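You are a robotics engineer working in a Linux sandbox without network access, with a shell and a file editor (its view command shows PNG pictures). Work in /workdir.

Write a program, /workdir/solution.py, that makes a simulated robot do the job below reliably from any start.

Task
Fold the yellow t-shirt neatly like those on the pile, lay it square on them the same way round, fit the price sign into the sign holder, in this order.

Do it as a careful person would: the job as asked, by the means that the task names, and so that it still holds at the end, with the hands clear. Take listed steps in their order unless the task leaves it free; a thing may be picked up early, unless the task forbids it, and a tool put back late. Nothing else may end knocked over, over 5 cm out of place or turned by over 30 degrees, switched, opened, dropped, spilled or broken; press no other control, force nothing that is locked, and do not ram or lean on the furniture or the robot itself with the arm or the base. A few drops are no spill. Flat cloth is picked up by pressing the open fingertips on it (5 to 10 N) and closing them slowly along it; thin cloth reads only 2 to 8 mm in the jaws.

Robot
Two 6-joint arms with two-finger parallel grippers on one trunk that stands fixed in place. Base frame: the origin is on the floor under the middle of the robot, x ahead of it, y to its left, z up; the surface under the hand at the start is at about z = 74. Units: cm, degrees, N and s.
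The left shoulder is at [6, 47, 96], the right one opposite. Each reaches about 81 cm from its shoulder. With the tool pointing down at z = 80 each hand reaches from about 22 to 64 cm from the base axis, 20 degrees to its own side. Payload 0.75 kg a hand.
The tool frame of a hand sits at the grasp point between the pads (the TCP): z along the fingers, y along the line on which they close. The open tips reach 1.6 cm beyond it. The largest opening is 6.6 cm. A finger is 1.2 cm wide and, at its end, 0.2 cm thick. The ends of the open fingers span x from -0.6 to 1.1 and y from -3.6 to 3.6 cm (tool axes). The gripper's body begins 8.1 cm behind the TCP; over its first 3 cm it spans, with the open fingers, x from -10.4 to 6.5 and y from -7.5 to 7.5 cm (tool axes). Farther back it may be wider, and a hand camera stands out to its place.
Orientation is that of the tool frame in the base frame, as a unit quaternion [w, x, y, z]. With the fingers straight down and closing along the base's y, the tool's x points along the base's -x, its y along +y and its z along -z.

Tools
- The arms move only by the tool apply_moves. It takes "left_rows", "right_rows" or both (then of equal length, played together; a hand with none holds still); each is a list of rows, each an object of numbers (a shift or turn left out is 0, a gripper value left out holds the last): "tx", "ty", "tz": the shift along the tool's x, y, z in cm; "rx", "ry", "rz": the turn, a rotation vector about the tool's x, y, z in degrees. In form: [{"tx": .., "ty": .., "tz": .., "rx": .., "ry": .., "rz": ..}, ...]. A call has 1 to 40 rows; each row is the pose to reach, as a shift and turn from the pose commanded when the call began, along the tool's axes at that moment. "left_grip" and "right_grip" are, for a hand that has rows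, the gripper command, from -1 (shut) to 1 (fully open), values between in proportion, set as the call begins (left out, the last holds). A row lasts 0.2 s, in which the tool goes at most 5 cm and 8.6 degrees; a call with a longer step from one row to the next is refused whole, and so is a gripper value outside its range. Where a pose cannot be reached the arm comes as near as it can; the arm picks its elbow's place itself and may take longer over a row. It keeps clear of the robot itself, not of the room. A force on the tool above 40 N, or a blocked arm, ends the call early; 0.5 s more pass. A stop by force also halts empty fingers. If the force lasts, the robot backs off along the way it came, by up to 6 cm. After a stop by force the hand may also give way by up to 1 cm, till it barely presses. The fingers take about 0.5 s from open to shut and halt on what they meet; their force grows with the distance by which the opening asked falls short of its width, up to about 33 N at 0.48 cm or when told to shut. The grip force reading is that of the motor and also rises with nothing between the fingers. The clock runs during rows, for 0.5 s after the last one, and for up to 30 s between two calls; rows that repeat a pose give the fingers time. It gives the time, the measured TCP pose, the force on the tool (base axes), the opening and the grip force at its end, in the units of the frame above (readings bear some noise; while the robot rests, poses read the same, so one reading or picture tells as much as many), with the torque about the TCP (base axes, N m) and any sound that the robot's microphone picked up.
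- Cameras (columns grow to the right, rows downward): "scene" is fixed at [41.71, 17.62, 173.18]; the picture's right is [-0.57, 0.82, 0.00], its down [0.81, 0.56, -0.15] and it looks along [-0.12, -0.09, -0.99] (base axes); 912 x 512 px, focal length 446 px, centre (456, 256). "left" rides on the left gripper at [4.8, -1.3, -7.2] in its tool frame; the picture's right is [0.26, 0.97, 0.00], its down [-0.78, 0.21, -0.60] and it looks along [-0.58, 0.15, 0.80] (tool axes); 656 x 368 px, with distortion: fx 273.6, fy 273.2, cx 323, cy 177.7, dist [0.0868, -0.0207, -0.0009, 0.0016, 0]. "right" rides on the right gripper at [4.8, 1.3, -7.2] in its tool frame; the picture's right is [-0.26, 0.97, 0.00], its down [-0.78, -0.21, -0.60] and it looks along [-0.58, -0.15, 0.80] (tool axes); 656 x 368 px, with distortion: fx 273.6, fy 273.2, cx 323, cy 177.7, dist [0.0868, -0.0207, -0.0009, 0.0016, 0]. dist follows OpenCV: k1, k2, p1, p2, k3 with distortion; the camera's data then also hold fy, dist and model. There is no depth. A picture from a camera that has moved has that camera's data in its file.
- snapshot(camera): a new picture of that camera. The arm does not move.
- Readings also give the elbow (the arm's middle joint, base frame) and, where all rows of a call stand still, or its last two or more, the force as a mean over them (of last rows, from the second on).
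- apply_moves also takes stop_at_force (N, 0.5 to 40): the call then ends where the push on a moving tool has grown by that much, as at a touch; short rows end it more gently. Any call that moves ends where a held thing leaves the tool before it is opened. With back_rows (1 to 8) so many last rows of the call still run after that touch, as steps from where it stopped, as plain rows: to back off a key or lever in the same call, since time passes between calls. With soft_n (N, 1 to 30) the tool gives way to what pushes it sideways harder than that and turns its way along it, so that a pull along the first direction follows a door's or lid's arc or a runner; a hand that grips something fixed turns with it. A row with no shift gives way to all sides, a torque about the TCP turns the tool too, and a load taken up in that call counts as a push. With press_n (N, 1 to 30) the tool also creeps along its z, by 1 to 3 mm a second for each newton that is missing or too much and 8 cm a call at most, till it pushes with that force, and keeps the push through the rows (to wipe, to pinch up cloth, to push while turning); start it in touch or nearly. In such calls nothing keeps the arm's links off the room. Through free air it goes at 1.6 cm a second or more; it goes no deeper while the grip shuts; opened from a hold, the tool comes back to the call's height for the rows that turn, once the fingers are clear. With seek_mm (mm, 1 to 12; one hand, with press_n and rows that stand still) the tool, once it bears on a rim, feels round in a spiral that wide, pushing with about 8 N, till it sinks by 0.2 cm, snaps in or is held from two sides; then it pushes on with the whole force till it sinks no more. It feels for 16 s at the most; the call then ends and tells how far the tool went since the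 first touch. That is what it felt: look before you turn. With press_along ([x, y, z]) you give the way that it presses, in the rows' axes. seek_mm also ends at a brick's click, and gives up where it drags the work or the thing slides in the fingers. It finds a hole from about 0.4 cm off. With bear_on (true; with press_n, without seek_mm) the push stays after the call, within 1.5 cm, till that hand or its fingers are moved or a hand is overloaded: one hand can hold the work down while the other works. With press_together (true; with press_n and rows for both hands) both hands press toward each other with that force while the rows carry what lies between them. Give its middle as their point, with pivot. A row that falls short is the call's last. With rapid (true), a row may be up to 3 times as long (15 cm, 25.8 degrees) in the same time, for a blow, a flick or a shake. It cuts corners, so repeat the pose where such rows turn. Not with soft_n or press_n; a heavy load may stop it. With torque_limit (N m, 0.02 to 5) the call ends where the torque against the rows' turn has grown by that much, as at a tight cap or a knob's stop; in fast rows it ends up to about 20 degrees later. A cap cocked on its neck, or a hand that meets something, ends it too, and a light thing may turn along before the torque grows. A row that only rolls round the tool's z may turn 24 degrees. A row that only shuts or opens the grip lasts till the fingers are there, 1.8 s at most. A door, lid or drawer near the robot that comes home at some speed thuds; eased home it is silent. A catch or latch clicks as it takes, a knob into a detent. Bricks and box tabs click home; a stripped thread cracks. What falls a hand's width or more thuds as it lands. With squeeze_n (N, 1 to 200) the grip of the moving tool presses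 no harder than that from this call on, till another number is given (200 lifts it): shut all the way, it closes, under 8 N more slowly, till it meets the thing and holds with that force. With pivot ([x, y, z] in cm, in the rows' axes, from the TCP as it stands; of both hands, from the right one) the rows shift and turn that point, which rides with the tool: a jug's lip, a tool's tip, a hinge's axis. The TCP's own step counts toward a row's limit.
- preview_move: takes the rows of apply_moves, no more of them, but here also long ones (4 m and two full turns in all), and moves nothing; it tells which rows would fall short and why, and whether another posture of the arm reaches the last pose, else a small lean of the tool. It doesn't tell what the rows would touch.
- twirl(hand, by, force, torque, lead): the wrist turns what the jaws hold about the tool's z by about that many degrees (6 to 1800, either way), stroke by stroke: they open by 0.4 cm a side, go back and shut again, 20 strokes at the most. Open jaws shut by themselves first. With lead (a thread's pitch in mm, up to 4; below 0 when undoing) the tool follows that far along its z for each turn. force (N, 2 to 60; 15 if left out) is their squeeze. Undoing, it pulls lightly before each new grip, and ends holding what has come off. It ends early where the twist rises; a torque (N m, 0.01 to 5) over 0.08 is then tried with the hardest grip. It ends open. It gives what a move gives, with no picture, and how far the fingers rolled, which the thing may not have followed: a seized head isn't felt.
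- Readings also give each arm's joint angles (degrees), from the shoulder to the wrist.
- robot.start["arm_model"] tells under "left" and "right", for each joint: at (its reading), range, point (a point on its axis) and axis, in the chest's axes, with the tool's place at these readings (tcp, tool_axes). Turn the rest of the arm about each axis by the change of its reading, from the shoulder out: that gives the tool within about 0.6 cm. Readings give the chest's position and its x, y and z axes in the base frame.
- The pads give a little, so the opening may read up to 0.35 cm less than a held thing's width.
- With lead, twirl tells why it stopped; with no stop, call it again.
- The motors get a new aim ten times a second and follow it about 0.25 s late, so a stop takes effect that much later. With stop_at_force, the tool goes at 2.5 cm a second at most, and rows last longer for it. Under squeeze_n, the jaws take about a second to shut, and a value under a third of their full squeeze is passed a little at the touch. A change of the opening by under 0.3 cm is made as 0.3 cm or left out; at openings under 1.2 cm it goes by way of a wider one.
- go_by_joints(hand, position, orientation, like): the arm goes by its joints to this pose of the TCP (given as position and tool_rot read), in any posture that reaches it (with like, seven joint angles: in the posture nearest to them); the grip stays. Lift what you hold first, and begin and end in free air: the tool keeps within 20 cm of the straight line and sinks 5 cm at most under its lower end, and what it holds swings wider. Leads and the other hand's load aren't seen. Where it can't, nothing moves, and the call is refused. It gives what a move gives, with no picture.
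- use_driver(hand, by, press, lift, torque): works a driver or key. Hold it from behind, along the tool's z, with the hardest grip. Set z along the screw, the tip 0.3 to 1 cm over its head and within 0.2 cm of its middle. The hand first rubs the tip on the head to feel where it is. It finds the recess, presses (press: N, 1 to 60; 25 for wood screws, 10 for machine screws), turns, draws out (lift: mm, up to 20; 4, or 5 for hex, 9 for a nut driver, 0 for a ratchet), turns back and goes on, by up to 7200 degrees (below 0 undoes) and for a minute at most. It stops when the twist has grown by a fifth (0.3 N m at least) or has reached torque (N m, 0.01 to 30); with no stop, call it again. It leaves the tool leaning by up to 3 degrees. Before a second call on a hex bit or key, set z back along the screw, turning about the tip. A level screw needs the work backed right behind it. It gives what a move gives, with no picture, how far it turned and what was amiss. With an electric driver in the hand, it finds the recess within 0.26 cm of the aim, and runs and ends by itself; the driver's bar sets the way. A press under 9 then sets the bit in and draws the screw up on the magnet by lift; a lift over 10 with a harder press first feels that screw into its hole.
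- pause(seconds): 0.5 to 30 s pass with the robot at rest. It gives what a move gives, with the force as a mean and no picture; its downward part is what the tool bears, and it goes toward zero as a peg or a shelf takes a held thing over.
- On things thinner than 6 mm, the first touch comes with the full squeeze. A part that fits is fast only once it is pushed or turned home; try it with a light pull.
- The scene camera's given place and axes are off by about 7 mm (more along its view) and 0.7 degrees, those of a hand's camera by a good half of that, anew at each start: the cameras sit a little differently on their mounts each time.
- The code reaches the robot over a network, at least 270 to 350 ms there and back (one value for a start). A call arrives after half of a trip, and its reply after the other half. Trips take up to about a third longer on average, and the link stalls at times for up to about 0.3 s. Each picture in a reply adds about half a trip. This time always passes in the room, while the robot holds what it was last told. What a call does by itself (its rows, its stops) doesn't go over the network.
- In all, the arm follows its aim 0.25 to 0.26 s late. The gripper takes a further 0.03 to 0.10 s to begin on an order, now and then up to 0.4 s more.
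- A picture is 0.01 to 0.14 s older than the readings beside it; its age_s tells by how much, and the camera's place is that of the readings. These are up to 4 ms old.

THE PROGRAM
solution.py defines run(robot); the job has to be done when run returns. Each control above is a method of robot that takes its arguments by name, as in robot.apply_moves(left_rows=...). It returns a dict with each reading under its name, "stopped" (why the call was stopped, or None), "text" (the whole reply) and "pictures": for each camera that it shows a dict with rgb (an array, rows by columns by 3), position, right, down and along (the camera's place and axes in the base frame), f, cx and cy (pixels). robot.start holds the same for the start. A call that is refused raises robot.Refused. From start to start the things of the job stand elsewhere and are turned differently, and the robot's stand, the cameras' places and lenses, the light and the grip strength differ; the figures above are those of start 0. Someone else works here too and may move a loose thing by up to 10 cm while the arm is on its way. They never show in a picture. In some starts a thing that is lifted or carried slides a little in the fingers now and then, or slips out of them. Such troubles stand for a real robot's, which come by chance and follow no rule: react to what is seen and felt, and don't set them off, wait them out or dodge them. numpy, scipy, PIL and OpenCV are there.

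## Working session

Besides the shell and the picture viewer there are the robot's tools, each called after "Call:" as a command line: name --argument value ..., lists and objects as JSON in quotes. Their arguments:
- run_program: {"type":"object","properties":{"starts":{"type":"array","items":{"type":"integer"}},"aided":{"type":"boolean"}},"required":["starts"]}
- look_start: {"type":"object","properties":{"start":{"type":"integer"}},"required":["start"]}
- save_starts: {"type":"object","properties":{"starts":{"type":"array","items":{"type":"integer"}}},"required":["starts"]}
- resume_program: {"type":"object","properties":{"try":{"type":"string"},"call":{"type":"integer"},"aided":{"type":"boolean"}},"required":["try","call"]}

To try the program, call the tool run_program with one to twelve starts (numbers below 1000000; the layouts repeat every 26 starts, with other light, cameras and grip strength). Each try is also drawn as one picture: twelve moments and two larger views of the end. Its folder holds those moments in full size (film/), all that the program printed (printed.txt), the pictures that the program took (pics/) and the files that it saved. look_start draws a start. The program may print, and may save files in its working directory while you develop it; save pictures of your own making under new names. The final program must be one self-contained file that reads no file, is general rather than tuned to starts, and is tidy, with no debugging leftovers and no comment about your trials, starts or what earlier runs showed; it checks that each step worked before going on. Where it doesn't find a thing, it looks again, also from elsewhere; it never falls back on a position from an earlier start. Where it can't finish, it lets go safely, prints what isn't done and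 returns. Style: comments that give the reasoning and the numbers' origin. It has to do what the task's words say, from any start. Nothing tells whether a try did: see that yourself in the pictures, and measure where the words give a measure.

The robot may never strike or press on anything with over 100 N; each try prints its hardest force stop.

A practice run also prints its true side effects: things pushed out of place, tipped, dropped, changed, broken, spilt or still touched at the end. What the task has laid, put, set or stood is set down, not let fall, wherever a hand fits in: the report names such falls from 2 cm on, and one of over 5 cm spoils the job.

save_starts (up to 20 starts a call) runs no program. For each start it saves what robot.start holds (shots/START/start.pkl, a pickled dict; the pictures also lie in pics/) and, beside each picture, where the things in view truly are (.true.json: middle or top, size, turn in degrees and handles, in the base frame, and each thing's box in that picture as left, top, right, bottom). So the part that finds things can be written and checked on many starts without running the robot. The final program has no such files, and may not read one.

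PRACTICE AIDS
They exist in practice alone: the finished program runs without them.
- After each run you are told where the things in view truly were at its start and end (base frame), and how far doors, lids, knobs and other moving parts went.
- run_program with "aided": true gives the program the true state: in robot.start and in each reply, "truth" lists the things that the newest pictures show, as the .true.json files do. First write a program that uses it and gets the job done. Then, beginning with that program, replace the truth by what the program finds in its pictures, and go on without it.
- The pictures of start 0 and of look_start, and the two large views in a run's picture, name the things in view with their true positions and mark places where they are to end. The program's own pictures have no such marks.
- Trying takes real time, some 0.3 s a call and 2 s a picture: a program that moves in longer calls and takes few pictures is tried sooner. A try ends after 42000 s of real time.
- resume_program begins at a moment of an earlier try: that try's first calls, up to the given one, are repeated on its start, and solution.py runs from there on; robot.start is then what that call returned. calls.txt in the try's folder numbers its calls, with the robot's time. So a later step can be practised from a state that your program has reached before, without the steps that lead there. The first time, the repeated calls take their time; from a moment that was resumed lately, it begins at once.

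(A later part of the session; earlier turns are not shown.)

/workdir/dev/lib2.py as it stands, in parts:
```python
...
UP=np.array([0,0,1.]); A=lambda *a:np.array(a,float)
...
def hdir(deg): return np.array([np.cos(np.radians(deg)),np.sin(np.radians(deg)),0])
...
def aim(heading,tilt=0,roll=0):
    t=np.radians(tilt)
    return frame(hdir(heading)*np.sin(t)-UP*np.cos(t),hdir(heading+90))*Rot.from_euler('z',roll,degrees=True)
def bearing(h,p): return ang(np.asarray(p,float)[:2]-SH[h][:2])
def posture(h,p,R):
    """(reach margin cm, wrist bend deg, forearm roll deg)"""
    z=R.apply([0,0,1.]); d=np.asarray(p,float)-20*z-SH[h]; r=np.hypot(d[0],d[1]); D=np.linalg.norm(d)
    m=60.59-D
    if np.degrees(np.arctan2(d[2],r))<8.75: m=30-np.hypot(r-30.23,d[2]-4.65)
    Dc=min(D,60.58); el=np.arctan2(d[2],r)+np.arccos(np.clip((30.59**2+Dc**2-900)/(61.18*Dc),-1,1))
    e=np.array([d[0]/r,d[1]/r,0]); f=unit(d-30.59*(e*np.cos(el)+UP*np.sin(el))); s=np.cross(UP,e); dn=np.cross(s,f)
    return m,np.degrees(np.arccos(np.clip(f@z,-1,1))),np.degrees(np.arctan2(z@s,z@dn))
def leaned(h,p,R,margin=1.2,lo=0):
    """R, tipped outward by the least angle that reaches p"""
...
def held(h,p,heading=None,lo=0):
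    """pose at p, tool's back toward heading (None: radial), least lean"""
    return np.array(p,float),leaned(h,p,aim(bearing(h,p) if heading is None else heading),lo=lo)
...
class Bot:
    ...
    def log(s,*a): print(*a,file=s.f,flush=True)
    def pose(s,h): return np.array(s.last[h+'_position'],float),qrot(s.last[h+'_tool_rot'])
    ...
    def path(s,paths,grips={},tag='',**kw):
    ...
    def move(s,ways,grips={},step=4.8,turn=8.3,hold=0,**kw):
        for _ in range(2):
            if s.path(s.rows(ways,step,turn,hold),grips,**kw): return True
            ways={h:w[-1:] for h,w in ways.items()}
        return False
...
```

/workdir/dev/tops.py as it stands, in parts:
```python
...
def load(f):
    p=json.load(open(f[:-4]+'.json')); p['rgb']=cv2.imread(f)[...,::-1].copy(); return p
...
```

View /workdir/view/a.jpg

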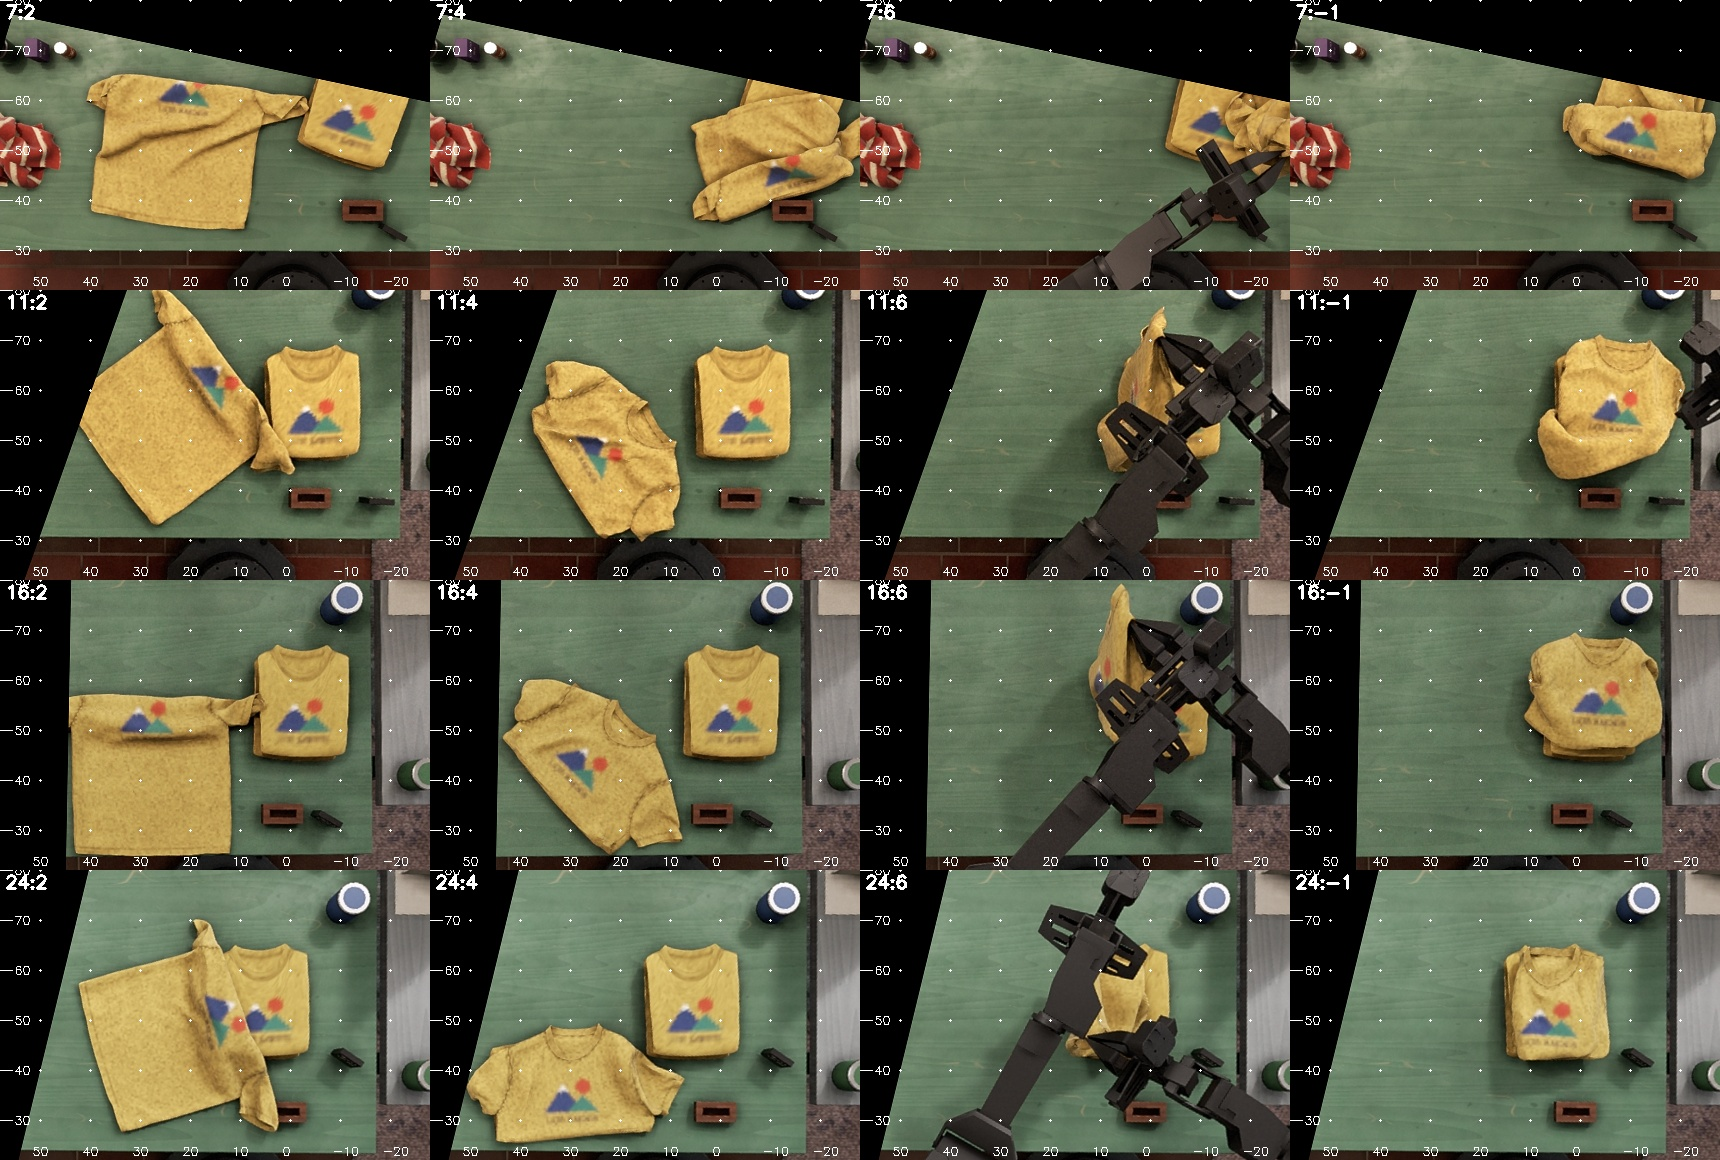

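View /workdir/runs/016_start24/film.png

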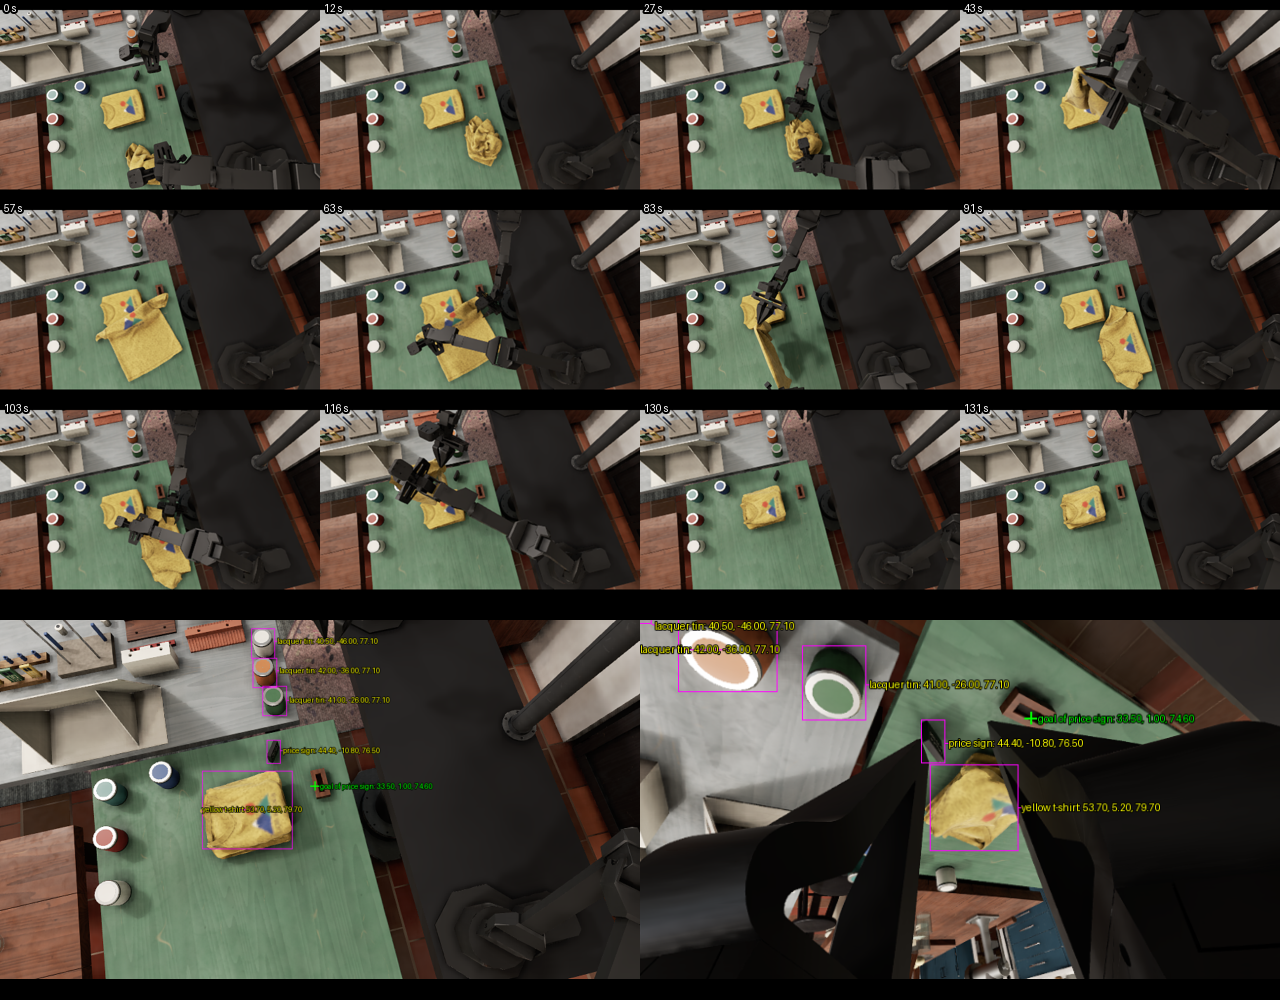

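```bash
cd /workdir
sed -n '/over/,$p' runs/016_start24/log.txt | grep -v SHIRT | cut -c1-190 | tail -42; echo; tail -22 runs/016_start22/log.txt | grep '^\[' | cut -c1-250; tail -22 runs/016_start10/log.txt | grep '^\[' | cut -c1-250
```

```text
[9 over t=18.0 w=163] r [38.2 14.5 79. ] e[0.3 0.  0.8] Fz1.4 o4.0 g0.0 q[ 0 27  0] | l [38.6 37.8 79. ] e[ 0.5 -0.2  0.8] Fz0.9 o3.96 g0.0 q[  0  37 -73] 
[10 down t=19.5 w=173] r [37.9 14.6 76.8] e[0.3 0.1 0.8] Fz0.6 o4.0 g0.0 q[ 0 25  0] | l [38.1 38.  76.7] e[ 0.5 -0.2  0.6] Fz1.8 o3.96 g0.0 q[  0  33 -73] 
[11 press t=21.3 w=201] r [37.9 14.5 75.4] e[ 0.2  0.1 -0.7] Fz6.0 o4.0 g0.0 q[ 0 24  0] 
[12 shut t=27.1 w=285] r [38.  14.9 75.2] e[ 0.1  0.4 -0.1] Fz8.4 o0.36 g9.6 q[ 0 22  1] 
[13 press t=28.9 w=313] l [38.1 38.  75.8] e[ 0.5 -0.2 -0.3] Fz17.1 o4.0 g1.0 q[  0  31 -73] 
[14 shut t=34.8 w=405] l [38.  38.  75.8] e[-0.1  0.   0. ] Fz8.9 o0.42 g8.4 q[  0  31 -73] 
[15 hang t=39.4 w=491] r [41.8  8.2 95.4] e[-0.2  0.2 -3.6] Fz-1.3 o0.36 g9.4 q[ 0 69  0] | l [ 43.2  15.2 136.5] e[ 1.2 -0.8 -2.5] Fz-2.2 o0.39 g7.8 q[ 1 35  0] 
[16 shake t=42.6 w=542] l [ 43.2  15.2 137.1] e[ 1.2 -0.8 -1.9] Fz3.5 o0.39 g8.1 q[ 0 35  0] | r [42.1  8.1 97.6] e[ 0.1  0.1 -1.4] Fz-0.7 o0.36 g10.4 q[ 0 70  0] 
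flat [39.10915831 37.31470374  0.        ] -65 2.0975277219788193
[17 level t=46.6 w=602] r [ 20.   26.4 114.1] e[ 0.2  0.3 -1.9] Fz-1.6 o0.36 g9.8 q[ 1 20 -1] | l [ 60.1  44.7 114.3] e[-0.  -0.2 -0.7] Fz-5.5 o0.39 g7.3 q[ 0 92  0] 
[18 layfwd t=51.2 w=676] r [30.8  1.2 80.4] e[-0.3 -0.4 -2.6] Fz-1.3 o0.34 g9.4 q[ 0 48  0] | l [71.  20.6 80. ] e[-0.6  0.2 -1. ] Fz1.1 o0.39 g7.9 q[ 0 39  0] 
[19 jaws t=52.8 w=704] l [71.1 20.6 80. ] e[-0.5  0.1 -1. ] Fz0.6 o4.0 g0.1 q[ 0 38  0] | r [30.8  1.1 80.4] e[-0.4 -0.5 -2.5] Fz-1.3 o4.05 g0.0 q[ 0 48  0] 
[20 park t=56.9 w=709] l [ 22.3  61.7 104. ] e[ 0.3 -0.3 -1. ] Fz-2.3 o4.0 g0.1 q[  2  80 -15] | r [ 26.1 -21.5 104.2] e[ 0.1  0.5 -0.8] Fz0.4 o4.05 g0.0 q[-1 71  2] 
hem 31.33209217399949 -73.87877367490219
[22  t=60.8 w=712] l [62.7 23.  89.2] e[-0.3  0.5 -0.8] Fz-1.6 o4.0 g0.1 q[ 0 76  0] | r [36.6 14.5 88.6] e[ 0.1 -0.4 -1.4] Fz-0.2 o4.05 g0.1 q[ 0 55  0] 
[23 over t=62.8 w=715] l [62.6 22.6 78. ] e[-0.1  0.2 -0.2] Fz0.7 o3.49 g0.1 q[-11  64  46] | r [35.6 13.8 77.1] e[ 0.  -0.4 -1. ] Fz0.7 o3.54 g0.0 q[-47  34  68] 
[24 down t=64.7 w=735] l [62.4 22.5 76. ] e[-0.3  0.2 -0.1] Fz5.5 o3.49 g0.0 q[-11  62  47] | r [35.8 14.5 75.8] e[ 0.2 -0.2 -0.2] Fz6.8 o3.47 g0.5 q[-48  34  68] 
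[25 press t=66.5 w=751] l [62.6 22.5 76. ] e[-0.2  0.2 -0.1] Fz6.8 o3.49 g0.1 q[-11  62  47] 
[26 shut t=72.4 w=847] l [62.7 22.4 76. ] e[ 0.2 -0.1 -0. ] Fz7.6 o0.41 g10.6 q[-12  62  47] 
[27 press t=74.2 w=875] r [35.8 14.6 75.8] e[ 0.2 -0.1 -0.2] Fz6.7 o3.47 g0.3 q[-48  34  68] 
[28 shut t=76.0 w=910] r [35.8 14.7 75.7] e[-0.   0.2 -0.1] Fz6.9 o0.29 g30.8 q[-48  33  69] 
double [29.68945159 29.26461069  0.        ] 5 1.4627907967664242
[29 up t=78.8 w=957] r [ 38.2   9.4 101. ] e[ 0.   0.3 -4. ] Fz-2.3 o0.27 g30.3 q[ 0 69  0] | l [ 64.7  16.8 100.7] e[-0.1  0.  -4.3] Fz-0.9 o0.37 g9.6 q[ 0 64 44] 
[30 over t=82.5 w=998] r [ 52.5  17.7 100. ] e[-0.3  0.2 -2. ] Fz0.5 o0.27 g30.4 q[ 2 -4 -2] | l [ 50.7  44.7 100.1] e[ 0.3 -0.2 -1.9] Fz-0.6 o0.37 g9.4 q[ 0 88 97] 
[32 layback t=86.8 w=1052] r [30.9 15.2 77.1] e[-0.  -0.3 -0.9] Fz2.2 o0.27 g30.5 q[ 0 47  0] | l [28.7 42.8 78. ] e[ 0.2 -0.2  0. ] Fz2.8 o0.37 g8.9 q[  1  26 104] 
[33 jaws t=88.1 w=1069] l [28.5 42.8 77.9] e[ 0.1 -0.2 -0.1] Fz2.1 o3.47 g0.0 q[  1  25 105] | r [30.8 15.1 76.8] e[-0.1 -0.4 -1.2] Fz1.2 o3.47 g0.1 q[ 0 47  0] 
[34 park t=91.1 w=1080] l [ 21.6  61.7 104.1] e[-0.4 -0.3 -0.9] Fz-2.7 o3.47 g0.0 q[  3  80 -16] | r [ 26.  -21.4 104.1] e[ 0.   0.6 -0.9] Fz1.0 o3.47 g0.1 q[-1 71  3] 
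neck 20.148408066850084 -1.4716495410560877 hem [array([17. , 15.4]), array([15.9, -9. ]), array([  8.4, -21.6]), array([ 9.8, 20.2])]
[36  t=94.7 w=1083] l [47.9 20.1 91.3] e[-0.3  0.3 -0.7] Fz-1.3 o3.47 g0.1 q[ 0 77  0] | r [32.  19.6 90.4] e[-0.1 -0.2 -1.5] Fz-0.9 o3.47 g0.0 q[ 0 44  1] 
[37 over t=96.1 w=1084] l [48.2 19.8 78.5] e[ 0.1 -0.   0.1] Fz1.3 o3.98 g0.1 q[ 0 59 -3] | r [31.5 18.5 77.3] e[-0.2 -0.3 -0.9] Fz1.0 o3.98 g0.0 q[ 2 17 -3] 
[38 down t=97.5 w=1099] l [48.1 19.8 76.3] e[ 0.  -0.1 -0. ] Fz1.8 o3.98 g0.1 q[ 0 56 -3] | r [31.6 18.8 75.7] e[-0.3 -0.2 -0.5] Fz5.9 o3.96 g0.1 q[ 3 16 -4] 
[39 press t=99.4 w=1140] l [48.2 19.8 76. ] e[ 0.1 -0.1 -0.3] Fz9.4 o3.98 g0.1 q[ 0 55 -3] 
[40 shut t=101.7 w=1183] l [48.3 20.  76. ] e[0.1 0.2 0. ] Fz8.2 o0.49 g32.8 q[ 0 55 -3] 
[41 press t=103.5 w=1221] r [31.7 18.9 75.6] e[-0.2 -0.1 -0.5] Fz7.2 o3.96 g0.1 q[ 3 15 -4] 
[42 shut t=109.3 w=1327] r [32.1 19.  75.4] e[ 0.4  0.  -0.2] Fz7.6 o0.24 g8.1 q[ 4 15 -5] 
[43 up t=113.0 w=1384] r [ 31.8  22.9 112.2] e[-0.1  1.  -4.8] Fz-2.7 o0.22 g8.5 q[ 0 22  0] | l [ 48.1  22.2 116.7] e[ 0.1  0.1 -0.3] Fz-5.9 o0.48 g33.7 q[  1 104   0] 
[44 over t=116.4 w=1429] r [ 46.6   0.8 114.8] e[ 0.3  0.1 -2.2] Fz-3.1 o0.22 g7.7 q[ 0 66  0] | l [ 62.2   0.8 116.1] e[-0.1 -0.4 -0.9] Fz-2.8 o0.46 g32.9 q[ 1 32  0] 
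[46 lay1 t=120.2 w=1473] r [45.5 16.1 96. ] e[-0.2 -0.1 -1.7] Fz-1.1 o0.2 g7.2 q[ 0 33  0] | l [61.5 16.4 97.1] e[-0.3 -0.4 -0.6] Fz-3.4 o0.44 g33.0 q[ 0 77  0] 
[48 lay2 t=123.7 w=1543] r [46.2 -1.3 82.5] e[-0.2  2.5  0.3] Fz0.8 o0.2 g7.6 q[ 0 58  0] | l [61.6 -0.2 82.9] e[-0.9  3.   0.7] Fz1.9 o0.44 g32.9 q[ 0 26  0] ['left hand out of reach, appro
[49 lay2 t=124.7 w=1564] r [46.1 -2.3 81.4] e[-0.3  1.5 -0.8] Fz1.2 o0.22 g7.1 q[ 0 58  0] | l [61.6 -0.5 83.1] e[-0.9  2.8  0.9] Fz1.6 o0.44 g32.8 q[ 1 25  0] ['left hand out of reach, appr
[50 jaws t=126.0 w=1585] l [61.8 -0.3 83.2] e[0.2 0.2 0.1] Fz2.1 o2.45 g0.0 q[ 1 25 -1] | r [45.9 -2.4 81.1] e[-0.2 -0.1 -0.3] Fz-0.2 o2.52 g0.0 q[ 0 57  0] 
[51 park t=130.4 w=1606] l [ 22.   61.8 103.8] e[-0.  -0.2 -1.2] Fz-2.4 o2.45 g0.1 q[  5  79 -18] | r [ 26.  -21.9 105. ] e[ 0.   0.1 -0. ] Fz0.9 o2.52 g0.1 q[ 0 71  2] 

[42 press t=92.8 w=933] l [36.  19.1 82.4] e[-0.   0.  -0.1] Fz1.4 o3.98 g0.0 q[  0  52 -44] ["left hand out of reach, approached as far as the arm can: row 1 (row 1: the arm would meet the robot's body; short by 0.0 cm and 0.0 degrees)"]
[43 shut t=94.0 w=934] l [36.1 19.  82.4] e[ 0.1 -0.1 -0.1] Fz2.9 o0.0 g25.2 q[  0  52 -44] 
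[44 press t=95.8 w=936] r [44.   5.6 77.7] e[-0.1 -0.1 -1.6] Fz2.0 o3.98 g0.0 q[-38  51  72] 
[45 shut t=97.0 w=939] r [44.   5.7 77.7] e[0.  0.1 0. ] Fz1.3 o0.0 g25.0 q[-38  51  72] 
[24 down t=66.6 w=842] l [67.2 29.8 75.9] e[-0.3  0.1 -0.3] Fz6.4 o3.43 g0.0 q[-30  58  72] | r [47.7 10.5 76.4] e[-0.2  0.3  0.4] Fz11.1 o3.43 g0.1 q[ 3 15 -4] 
[25 press t=68.5 w=865] l [67.3 29.8 75.8] e[-0.2  0.1 -0.3] Fz7.5 o3.43 g0.1 q[-30  58  72] 
[26 shut t=70.4 w=890] l [67.4 29.6 75.8] e[ 0.2 -0.2 -0. ] Fz6.9 o0.0 g16.3 q[-31  57  72] 
[27 press t=72.3 w=917] r [47.8 10.5 76.4] e[-0.1  0.4  0.5] Fz9.3 o3.43 g0.2 q[ 3 15 -4] 
[28 shut t=78.3 w=996] r [48.3 10.2 76.4] e[ 0.5 -0.4  0. ] Fz8.0 o0.03 g0.6 q[ 4 15 -6] 
```

```bash
cd /workdir; grep "out of reach" runs/016_start*/log.txt | sed 's/\] r .*\] \[/ /; s/\] l .*\] \[/ /' | cut -c1-330 | head -20
cat > dev/e12.py <<'E'
def rowsto(b,P):
    a={}
    for h,W in P.items():
        p0,R0=b.cmd[h]
        a[h+'_rows']=[dict(zip(('tx','ty','tz','rx','ry','rz'),map(float,np.round([*R0.inv().apply(q-p0),*(R0.inv()*R).as_rotvec(degrees=True)],3)))) for q,R in W]
    return a
def main(b):
    rng=np.random.default_rng(1); out=[]
    b.move({'left':[held('left',A(48,22,104),lo=45)],'right':[held('right',A(48,-22,104),lo=45)]})
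    for i in range(500):
        far=('left','right')[rng.integers(2)]; near='left' if far=='right' else 'right'; s=1 if far=='left' else -1
        c=A(rng.uniform(38,48),s*rng.uniform(-6,18),rng.uniform(90,110)); a=rng.uniform(-25,25)+s*rng.choice([0,0,50]); sp=rng.uniform(11,19)
        P={near:c,far:c+hdir(a)*sp+UP*rng.choice([0,0,2,-2])}; W={}
        for h in P:
            R=aim(bearing(h,P[h])+rng.uniform(-20,20),rng.uniform(20,80),rng.choice([0,0,rng.uniform(-70,70)])); R=leaned(h,P[h],R,2.)
            W[h]=[(P[h]+A(-4,14 if h=='left' else -14,0),R),(P[h],R)]
        if min(posture(h,*q)[0] for h in W for q in W[h])<1: continue
        try: r=b.r.preview_move(**rowsto(b,W))
        except Exception as e: b.log('refused',e); continue
        out.append(({h:(W[h][1][0],W[h][1][1].as_quat()) for h in W},r['text']))
        if i<12: b.log(r.keys(),r['text'])
    pickle.dump(out,open('prev.pkl','wb'))
E
cat dev/lib2.py dev/e12.py > solution.py
```

```text
runs/016_start11/log.txt:[43 up t=114.1 w=1374 'right hand out of reach, approached as far as the arm can: row 20 (row 20: the arm is stretched; short by 0.9 cm and 2.0 degrees)']
runs/016_start11/log.txt:[44 up t=115.2 w=1390 'right hand out of reach, approached as far as the arm can: row 1 (row 1: the arm is stretched; short by 1.6 cm and 3.0 degrees)']
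runs/016_start16/log.txt:[32 layback t=86.2 w=1018 "right hand out of reach, approached as far as the arm can: row 15 (row 15: the arm would meet the robot's body; short by 0.7 cm and 3.0 degrees)"]
runs/016_start16/log.txt:[33 layback t=87.3 w=1030 "right hand out of reach, approached as far as the arm can: row 1 (row 1: the arm would meet the robot's body; short by 1.6 cm and 4.0 degrees)"]
runs/016_start16/log.txt:[44 up t=117.6 w=1321 'right hand out of reach, approached as far as the arm can: row 19 (row 19: the arm is stretched; short by 0.9 cm and 0.0 degrees)']
runs/016_start16/log.txt:[45 up t=118.6 w=1334 'right hand out of reach, approached as far as the arm can: row 1 (row 1: the arm is stretched; short by 2.3 cm and 2.0 degrees)']
runs/016_start22/log.txt:[38 over t=88.2 w=929 'left hand out of reach, approached as far as the arm can: row 6 (row 6: the arm would meet the other arm; short by 1.1 cm and 7.0 degrees)', 'right hand out of reach, approached as far as the arm can: row 6 (row 6: the arm would meet the other arm; short by 0.9 cm and 4.0 degrees)'
runs/016_start22/log.txt:[39 over t=89.2 w=930 'left hand out of reach, approached as far as the arm can: row 1 (row 1: the arm would meet the other arm; short by 2.3 cm and 3.0 degrees)']
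runs/016_start22/log.txt:[40 down t=90.7 w=931 'left hand out of reach, approached as far as the arm can: row 2 (row 2: the arm would meet the other arm; short by 0.9 cm and 1.0 degrees)']
runs/016_start22/log.txt:[41 down t=91.8 w=932 'left hand out of reach, approached as far as the arm can: row 1 (row 1: the arm would meet the other arm; short by 0.6 cm and 1.0 degrees)']
runs/016_start22/log.txt:[42 press t=92.8 w=933 "left hand out of reach, approached as far as the arm can: row 1 (row 1: the arm would meet the robot's body; short by 0.0 cm and 0.0 degrees)"]
runs/016_start24/log.txt:[48 lay2 t=123.7 w=1543 'left hand out of reach, approached as far as the arm can: row 10 (row 10: the arm would meet the other arm; short by 1.0 cm and 1.0 degrees)']
runs/016_start24/log.txt:[49 lay2 t=124.7 w=1564 'left hand out of reach, approached as far as the arm can: row 1 (row 1: the arm would meet the other arm; short by 1.0 cm and 6.0 degrees)']
runs/016_start7/log.txt:[24 down t=58.1 w=724 'right hand out of reach, approached as far as the arm can: row 4 (row 4: joint 2 at its end (1 is at the shoulder); short by 0.5 cm and 1.0 degrees)']
runs/016_start7/log.txt:[37  t=93.3 w=1302 'left hand out of reach, approached as far as the arm can: row 15 (row 15: the arm would meet the other arm; short by 3.7 cm and 5.0 degrees)']
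runs/016_start7/log.txt:[38  t=94.4 w=1303 'left hand out of reach, approached as far as the arm can: row 1 (row 1: the arm would meet the other arm; short by 3.6 cm and 4.0 degrees)']
runs/016_start7/log.txt:[45 up t=111.0 w=1591 'left hand out of reach, approached as far as the arm can: row 5 (row 5: the arm would meet the other arm; short by 1.0 cm and 5.0 degrees)']
```

Call:
run_program --starts '[2]'

```text
start 2: the program ran to its end; ended at 192 s after 500 calls; force stops 0; side effects: none; picture: runs/017_start2/film.png
truly, at the start (base frame, cm): yellow t-shirt middle [53.9, 14.6, 77.2], its own corners (two of the hem, then the upper outer ends) [[45.9, 12.1, 74.2], [52.5, 14.8, 74.2], [60.0, 5.0, 74.1], [47.2, 21.2, 74.1]], the middle of its top edge [61.9, 13.2, 74.5], 19% lying open; price sign middle [37.7, -30.6, 76.5], turned -76.0 degrees; sign holder top [33.5, -19.0, 74.6], turned -90.0 degrees; folded yellow t-shirt middle [55.6, -19.7, 77.1], turned -88.0 degrees; folded yellow t-shirt middle [55.5, -19.4, 75.0], turned -91.0 degrees; lacquer tin middle [41.0, -46.0, 77.1], turned 0.0 degrees; lacquer tin middle [42.0, -56.0, 77.1], turned 0.0 degrees
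truly, at the end (base frame, cm): yellow t-shirt middle [53.9, 14.6, 77.2], its own corners (two of the hem, then the upper outer ends) [[45.9, 12.1, 74.2], [52.5, 14.8, 74.2], [60.0, 5.0, 74.1], [47.2, 21.2, 74.1]], the middle of its top edge [61.9, 13.2, 74.5], 19% lying open; price sign middle [37.7, -30.6, 76.5], turned -76.0 degrees; sign holder top [33.5, -19.0, 74.6], turned -90.0 degrees; folded yellow t-shirt middle [55.6, -19.7, 77.1], turned -88.0 degrees; folded yellow t-shirt middle [55.5, -19.4, 75.0], turned -91.0 degrees; lacquer tin middle [41.0, -46.0, 77.1], turned 0.0 degrees; cinnamon tin middle [65.0, 40.0, 76.3], turned -90.0 degrees; ink tin middle [75.0, -30.5, 77.1], turned -90.0 degrees; chocolate pack middle [65.0, 45.5, 76.5], turned 0.0 degrees; striped napkin middle [45.9, 51.3, 76.5], its own corners [[38.1, 52.8, 74.1], [42.0, 45.0, 74.2], [41.5, 42.2, 74.1], [56.1, 55.6, 75.0]], 19% lying open; lacquer tin middle [42.0, -56.0, 77.1], turned 0.0 degrees; chocolate cup middle [65.0, 52.5, 76.6], turned -90.0 degrees
```

```bash
cd /workdir; head -c 1800 runs/017_start2/log.txt; python3 - <<'E'
import pickle,collections,re
D=pickle.load(open('/workdir/runs/017_start2/prev.pkl','rb')); print(len(D))
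C=collections.Counter(re.sub(r'[-\d.]+','#',t)[:260] for _,t in D)
for k,v in C.most_common(8): print(v,k)
E
```

```text
[1  t=2.1 w=2] l [ 48.   21.9 103.2] e[-0.  -0.1 -0.8] Fz0.7 o6.6 g0.0 q[ 0 31  0] | r [ 48.1 -21.7 103.1] e[ 0.1  0.3 -0.9] Fz0.0 o6.6 g0.0 q[ 0 30  0] 
dict_keys(['stopped', 'text', 'every row is in reach', 'pictures']) every row is in reach
dict_keys(['stopped', 'text', 'every row is in reach', 'pictures']) every row is in reach
dict_keys(['stopped', 'text', 'left hand would fall short', 'pictures']) left hand would fall short: row 1, 2 (row 1: joint 4 at its end (1 is at the shoulder); short by 2.5 cm and 5.0 degrees; another posture of the arm reaches the last pose)
dict_keys(['stopped', 'text', 'every row is in reach', 'pictures']) every row is in reach
dict_keys(['stopped', 'text', 'every row is in reach', 'pictures']) every row is in reach
dict_keys(['stopped', 'text', 'left hand would fall short', 'pictures']) left hand would fall short: row 1, 2 (row 1: the arm can't take that pose from this posture; short by 6.6 cm and 7.0 degrees; another posture of the arm reaches the last pose)
dict_keys(['stopped', 'text', 'every row is in reach', 'pictures']) every row is in reach
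dict_keys(['stopped', 'text', 'right hand would fall short', 'pictures']) right hand would fall short: row 1, 2 (row 1: the arm can't take that pose from this posture; short by 4.9 cm and 15.0 degrees; another posture of the arm reaches the last pose)
dict_keys(['stopped', 'text', 'every row is in reach', 'pictures']) every row is in reach
dict_keys(['stopped', 'text', 'every row is in reach', 'pictures']) every row is in reach
dict_keys(['stopped', 'text', 'every row is in reach', 'pictures']) every row is in reach
dict_keys(['stopped', 'text', 'every row is in reach', 'pictures']) every row is in reach
499
380 every row is in reach
29 right hand would fall short: row #, # (row #: the arm can't take that pose from this posture; short by # cm and # degrees; another posture of the arm reaches the last pose)
25 left hand would fall short: row #, # (row #: the arm can't take that pose from this posture; short by # cm and # degrees; another posture of the arm reaches the last pose)
17 left hand would fall short: row # (row #: the arm can't take that pose from this posture; short by # cm and # degrees; another posture of the arm reaches the last pose)
12 right hand would fall short: row # (row #: the arm can't take that pose from this posture; short by # cm and # degrees; another posture of the arm reaches the last pose)
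7 left hand would fall short: row #, # (row #: joint # at its end (# is at the shoulder); short by # cm and # degrees; another posture of the arm reaches the last pose)
5 right hand would fall short: row # (row #: joint #, # at its end (# is at the shoulder); short by # cm and # degrees; another posture of the arm reaches the last pose)
4 left hand would fall short: row # (row #: joint # at its end (# is at the shoulder); short by # cm and # degrees; another posture of the arm reaches the last pose)
```

```bash
cd /workdir; python3 - <<'E'
import pickle,collections,re
D=pickle.load(open('/workdir/runs/017_start2/prev.pkl','rb'))
print(sum('other arm' in t for _,t in D), sum('body' in t for _,t in D))
import sys; sys.path.insert(0,'dev'); exec(open('dev/lib2.py').read())
import numpy as np
ok=[];bad=[]
for W,t in D:
    P={h:(W[h][0],Rot.from_quat(W[h][1])) for h in W}
    m=[posture(h,*P[h]) for h in P]
    (ok if t.startswith('every') else bad).append((np.linalg.norm(P['left'][0]-P['right'][0]),*m[0],*m[1],t))
print(np.round(sorted(o[0] for o in ok)[:10],1))
for b in bad[:25]: print(np.round(b[:7]),b[7][:110])
E
grep "^\[3[78]\|^\[39" runs/016_start22/log.txt | cut -c1-200; grep "^\[3[12]" runs/016_start16/log.txt | cut -c1-200
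```

```text
8 0
[11.  11.1 11.1 11.2 11.2 11.2 11.2 11.2 11.2 11.3]
[ 16.   6.   6. 107.  17.  22.   3.] left hand would fall short: row 1, 2 (row 1: joint 4 at its end (1 is at the shoulder); short by 2.5 cm and 5.
[ 15.   2.  19.   5.  16.  31. 143.] left hand would fall short: row 1, 2 (row 1: the arm can't take that pose from this posture; short by 6.6 cm a
[  16.   21.   13. -163.    2.   28.  -14.] right hand would fall short: row 1, 2 (row 1: the arm can't take that pose from this posture; short by 4.9 cm 
[  14.   20.   29. -114.   20.   26.  109.] left hand would fall short: row 1, 2 (row 1: the arm can't take that pose from this posture; short by 4.2 cm a
[  16.   20.    5.  -48.   22.   25. -174.] right hand would fall short: row 1, 2 (row 1: the arm can't take that pose from this posture; short by 6.2 cm 
[  12.   14.   16.  166.   18.   26. -152.] left hand would fall short: row 1, 2 (row 1: the arm can't take that pose from this posture; short by 8.4 cm a
[  14.    5.   61.   -0.   20.   31. -127.] right hand would fall short: row 1, 2 (row 1: the arm can't take that pose from this posture; short by 6.2 cm 
[  19.    2.   66.    2.   14.   29. -145.] right hand would fall short: row 1, 2 (row 1: the arm can't take that pose from this posture; short by 6.6 cm 
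[14.  8. 50. 15.  6.  6. -7.] right hand would fall short: row 2 (row 2: the arm can't take that pose from this posture; short by 4.4 cm and
[ 18.   9.   7. -21.  12.  16. -40.] right hand would fall short: row 1, 2 (row 1: the arm can't take that pose from this posture; short by 5.5 cm 
[  14.   12.    4.  -95.   26.   42. -143.] right hand would fall short: row 1, 2 (row 1: the arm can't take that pose from this posture; short by 6.3 cm 
[  13.    2.   18.   26.   27.   34. -141.] right hand would fall short: row 1, 2 (row 1: the arm can't take that pose from this posture; short by 12.5 cm
[15. 17. 12. 81.  6. 14. 80.] left hand would fall short: row 1, 2 (row 1: the arm can't take that pose from this posture; short by 4.5 cm a
[ 16.   2.  50. -11.  26.  38. 146.] left hand would fall short: row 1 (row 1: joint 4 at its end (1 is at the shoulder); short by 1.6 cm and 5.0 d
[14.  2. 14. 35. 19. 16. -8.] left hand would fall short: row 1 (row 1: the arm can't take that pose from this posture; short by 8.1 cm and 
[19.  2. 66. -1.  4. 51. 14.] left hand would fall short: row 2 (row 2: the arm would meet the other arm; short by 1.4 cm and 0.0 degrees; a
[  12.    5.   50.   -6.    9.   17. -177.] right hand would fall short: row 1, 2 (row 1: the arm can't take that pose from this posture; short by 8.2 cm 
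[16.  4. 61. 16.  6. 18. 73.] left hand would fall short: row 1 (row 1: the arm can't take that pose from this posture; short by 4.1 cm and 
[18.  6. 60. 11. 15. 18. 64.] left hand would fall short: row 1 (row 1: the arm can't take that pose from this posture; short by 0.9 cm and 
[ 12.   9.  12. 127.   2.  65.  -9.] left hand would fall short: row 1, 2 (row 1: the arm can't take that pose from this posture; short by 8.9 cm a
[ 11.   5.  24. -98.  19.  23. 177.] right hand would fall short: row 1 (row 1: the arm can't take that pose from this posture; short by 8.9 cm and
[ 12.   2.  48.   2.  17.  19. -98.] right hand would fall short: row 1, 2 (row 1: the arm can't take that pose from this posture; short by 2.0 cm 
[  18.    7.    2. -115.   12.   33.   -4.] left hand would fall short: row 1, 2 (row 1: joint 4 at its end (1 is at the shoulder); short by 6.4 cm and 20
[ 11.  19.  14. 100.   7.  13.  69.] left hand would fall short: row 1 (row 1: the arm can't take that pose from this posture; short by 4.0 cm and 
[14. 10.  5. 46.  4. 67. -5.] left hand would fall short: row 1, 2 (row 1: the arm can't take that pose from this posture; short by 7.6 cm a
[37  t=86.2 w=927] l [35.6 19.7 91.6] e[-0.5  0.4 -0.4] Fz-1.7 o3.47 g0.1 q[ 0 67  1] | r [45.   5.5 90.9] e[-0.  -0.5 -1.1] Fz-0.7 o3.47 g0.1 q[ 0 64  0] 
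[38 over t=88.2 w=929] l [36.1 19.  84. ] e[-0.  -0.2  5.6] Fz1.6 o3.98 g0.0 q[  0  54 -42] | r [44.   5.4 82.5] e[-0.1 -0.3  4.2] Fz1.4 o3.98 g0.1 q[-34  53  64] ['left hand out of reach, approached 
[39 over t=89.2 w=930] l [36.1 19.  83.4] e[-0.  -0.2  5. ] Fz1.9 o3.98 g0.0 q[  0  54 -43] | r [44.2  5.5 80.6] e[ 0.1 -0.3  2.2] Fz1.1 o3.98 g0.1 q[-36  52  69] ['left hand out of reach, approached 
[32 layback t=86.2 w=1018] r [27.9 21.5 77.3] e[ 0.8 -1.1 -0.7] Fz1.4 o0.25 g25.2 q[ 0 19  0] | l [47.4 40.5 76.6] e[-0.8  0.1 -1.3] Fz-1.3 o0.33 g25.0 q[   0   47 -131] ["right hand out of reach, app
```

```bash
cd /workdir; python3 - <<'E'
s=open('dev/e12.py').read()
s=s[:s.index('def main')]+'''def main(b):
    rng=np.random.default_rng(1); out=[]
    def rand(h,p):
        for _ in range(50):
            R=leaned(h,p,aim(bearing(h,p)+rng.uniform(-20,20),rng.uniform(25,80),rng.choice([0,rng.uniform(-70,70)])),2.); m,q5,q4=posture(h,p,R)
            if m>1.5 and q5>14 and abs(q4)<60: return R
    for i in range(60):
        far=('left','right')[i%2]; near='left' if far=='right' else 'right'; s=1 if far=='left' else -1
        c=A(rng.uniform(40,48),s*rng.uniform(-4,14),rng.uniform(90,100)); R=rand(near,c)
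        if R is None: continue
        b.move({far:[held(far,A(50,s*32,98),lo=50)]},{far:-1})
        if not b.move({near:[(c,R)]},{near:-1},hold=2): continue
        N=b.pose(near)
        for j in range(14):
            p=N[0]+hdir(rng.uniform(-25,25)+s*rng.choice([0,0,0,50]))*rng.uniform(10,18)+UP*rng.choice([0,0,2,-2]); Q=rand(far,p)
            if Q is None: continue
            try: r=b.r.preview_move(**rowsto(b,{far:[(p+A(0,14*s,0),Q),(p,Q)]}))
            except Exception as e: b.log('refused',e); continue
            out.append(({near:(N[0],N[1].as_quat()),far:(p,Q.as_quat())},r['text'],far))
    pickle.dump(out,open('prev.pkl','wb'))
'''
open('dev/e12.py','w').write(s)
E
cat dev/lib2.py dev/e12.py > solution.py
```

```text
(no output)
```

Call:
run_program --starts '[2]' --aided true

```text
start 2: the program ran to its end; ended at 661 s after 949 calls; force stops 0; side effects: none; picture: runs/018_start2/film.png
truly, at the start (base frame, cm): yellow t-shirt middle [53.9, 14.6, 77.2], its own corners (two of the hem, then the upper outer ends) [[45.9, 12.1, 74.2], [52.5, 14.8, 74.2], [60.0, 5.0, 74.1], [47.2, 21.2, 74.1]], the middle of its top edge [61.9, 13.2, 74.5], 19% lying open; price sign middle [37.7, -30.6, 76.5], turned -76.0 degrees; sign holder top [33.5, -19.0, 74.6], turned -90.0 degrees; folded yellow t-shirt middle [55.6, -19.7, 77.1], turned -88.0 degrees; folded yellow t-shirt middle [55.5, -19.4, 75.0], turned -91.0 degrees; lacquer tin middle [41.0, -46.0, 77.1], turned 0.0 degrees; lacquer tin middle [42.0, -56.0, 77.1], turned 0.0 degrees
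truly, at the end (base frame, cm): yellow t-shirt middle [53.9, 14.6, 77.2], its own corners (two of the hem, then the upper outer ends) [[45.9, 12.1, 74.2], [52.5, 14.8, 74.2], [60.0, 5.0, 74.1], [47.2, 21.2, 74.1]], the middle of its top edge [61.9, 13.2, 74.5], 19% lying open; price sign middle [37.7, -30.6, 76.5], turned -76.0 degrees; sign holder top [33.5, -19.0, 74.6], turned -90.0 degrees; folded yellow t-shirt middle [55.6, -19.7, 77.1], turned -88.0 degrees; folded yellow t-shirt middle [55.5, -19.4, 75.0], turned -91.0 degrees; lacquer tin middle [41.0, -46.0, 77.1], turned 0.0 degrees; ink tin middle [75.0, -30.5, 77.1], turned -90.0 degrees; lacquer tin middle [42.0, -56.0, 77.1], turned 0.0 degrees; lacquer tin middle [40.5, -66.0, 77.1], turned 0.0 degrees; ink tin middle [90.0, -29.0, 77.1], turned -90.0 degrees
```

```bash
cd /workdir; cat > dev/fitclear.py <<'E'
import pickle,re,sys,numpy as np
exec(open('/workdir/dev/lib2.py').read())
D=pickle.load(open('/workdir/runs/018_start2/prev.pkl','rb')); S=[]
for W,t,far in D:
    if t.startswith('every') or 'other arm' in t:
        S.append(({h:(W[h][0],Rot.from_quat(W[h][1])) for h in W},not t.startswith('every'),t))
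print(len(D),len(S),sum(s[1] for s in S))
def balls(q):
    # x,y,z,r in the tool frame
    B=[(0,0,.8,q[0]),(0,0,-2,q[1]),(0,0,-5,q[2])]+[(0,y,-q[3],q[4]) for y in np.linspace(-q[5],q[5],5)]+[(-q[6],y,-q[7],q[8]) for y in(-1,1)]+[(-5,0,-11,q[9]),(q[10],0,-q[11],q[12])]+[(0,0,-z,q[13]) for z in(13,16,19,22)]
    return np.array(B)
RL=np.array([s[0]['left'][1].as_matrix() for s in S]); RR=np.array([s[0]['right'][1].as_matrix() for s in S]); PL=np.array([s[0]['left'][0] for s in S]); PR=np.array([s[0]['right'][0] for s in S]); Y=np.array([s[1] for s in S])
def gap(q):
    B=balls(q); L=PL[:,None]+np.einsum('nij,kj->nki',RL,B[:,:3]); R=PR[:,None]+np.einsum('nij,kj->nki',RR,B[:,:3])
    return (np.linalg.norm(L[:,:,None]-R[:,None],axis=-1)-B[:,3][:,None]-B[:,3]).min((1,2))
q0=np.array([.8,1.5,2.2,9.5,2,5.5,8.2,8.5,2.5,2,4.5,9,2,3.])
from scipy.optimize import minimize
f=lambda x:np.logaddexp(0,np.where(Y,1,-1)*(gap(x[:-1])-x[-1])*3).sum()+2*((x[:-1]-q0)**2).sum()
g=gap(q0); print('prior: blocked gaps',np.round(np.percentile(g[Y],[50,90,97,100]),1),'free',np.round(np.percentile(g[~Y],[0,3,10,50]),1))
r=minimize(f,[*q0,1.],method='Powell'); g=gap(r.x[:-1]); print(np.round(r.x,1)); print('blocked gaps',np.round(np.percentile(g[Y],[50,90,97,100]),1),'free',np.round(np.percentile(g[~Y],[0,3,10,50]),1))
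for s in S:
    if s[1]: print(s[2][:200]); break
E
time python3 dev/fitclear.py
```

```text
829 826 51
prior: blocked gaps [-2.2  0.4  2.4  4.1] free [-3.5 -1.7 -0.4  2.9]
[ 0.8  1.2  2.1  8.4  1.5  5.1  8.4 11.   1.2  1.9  4.2  9.   1.7  4.9
 -0.6]
blocked gaps [-1.6 -0.4  1.9  4. ] free [-2.5 -0.2  1.2  5. ]
left hand would fall short: row 2 (row 2: the arm would meet the other arm; short by 0.4 cm and 0.0 degrees; another posture of the arm reaches the last pose)
real	0m21.644s
user	0m17.777s
sys	0m3.954s
```

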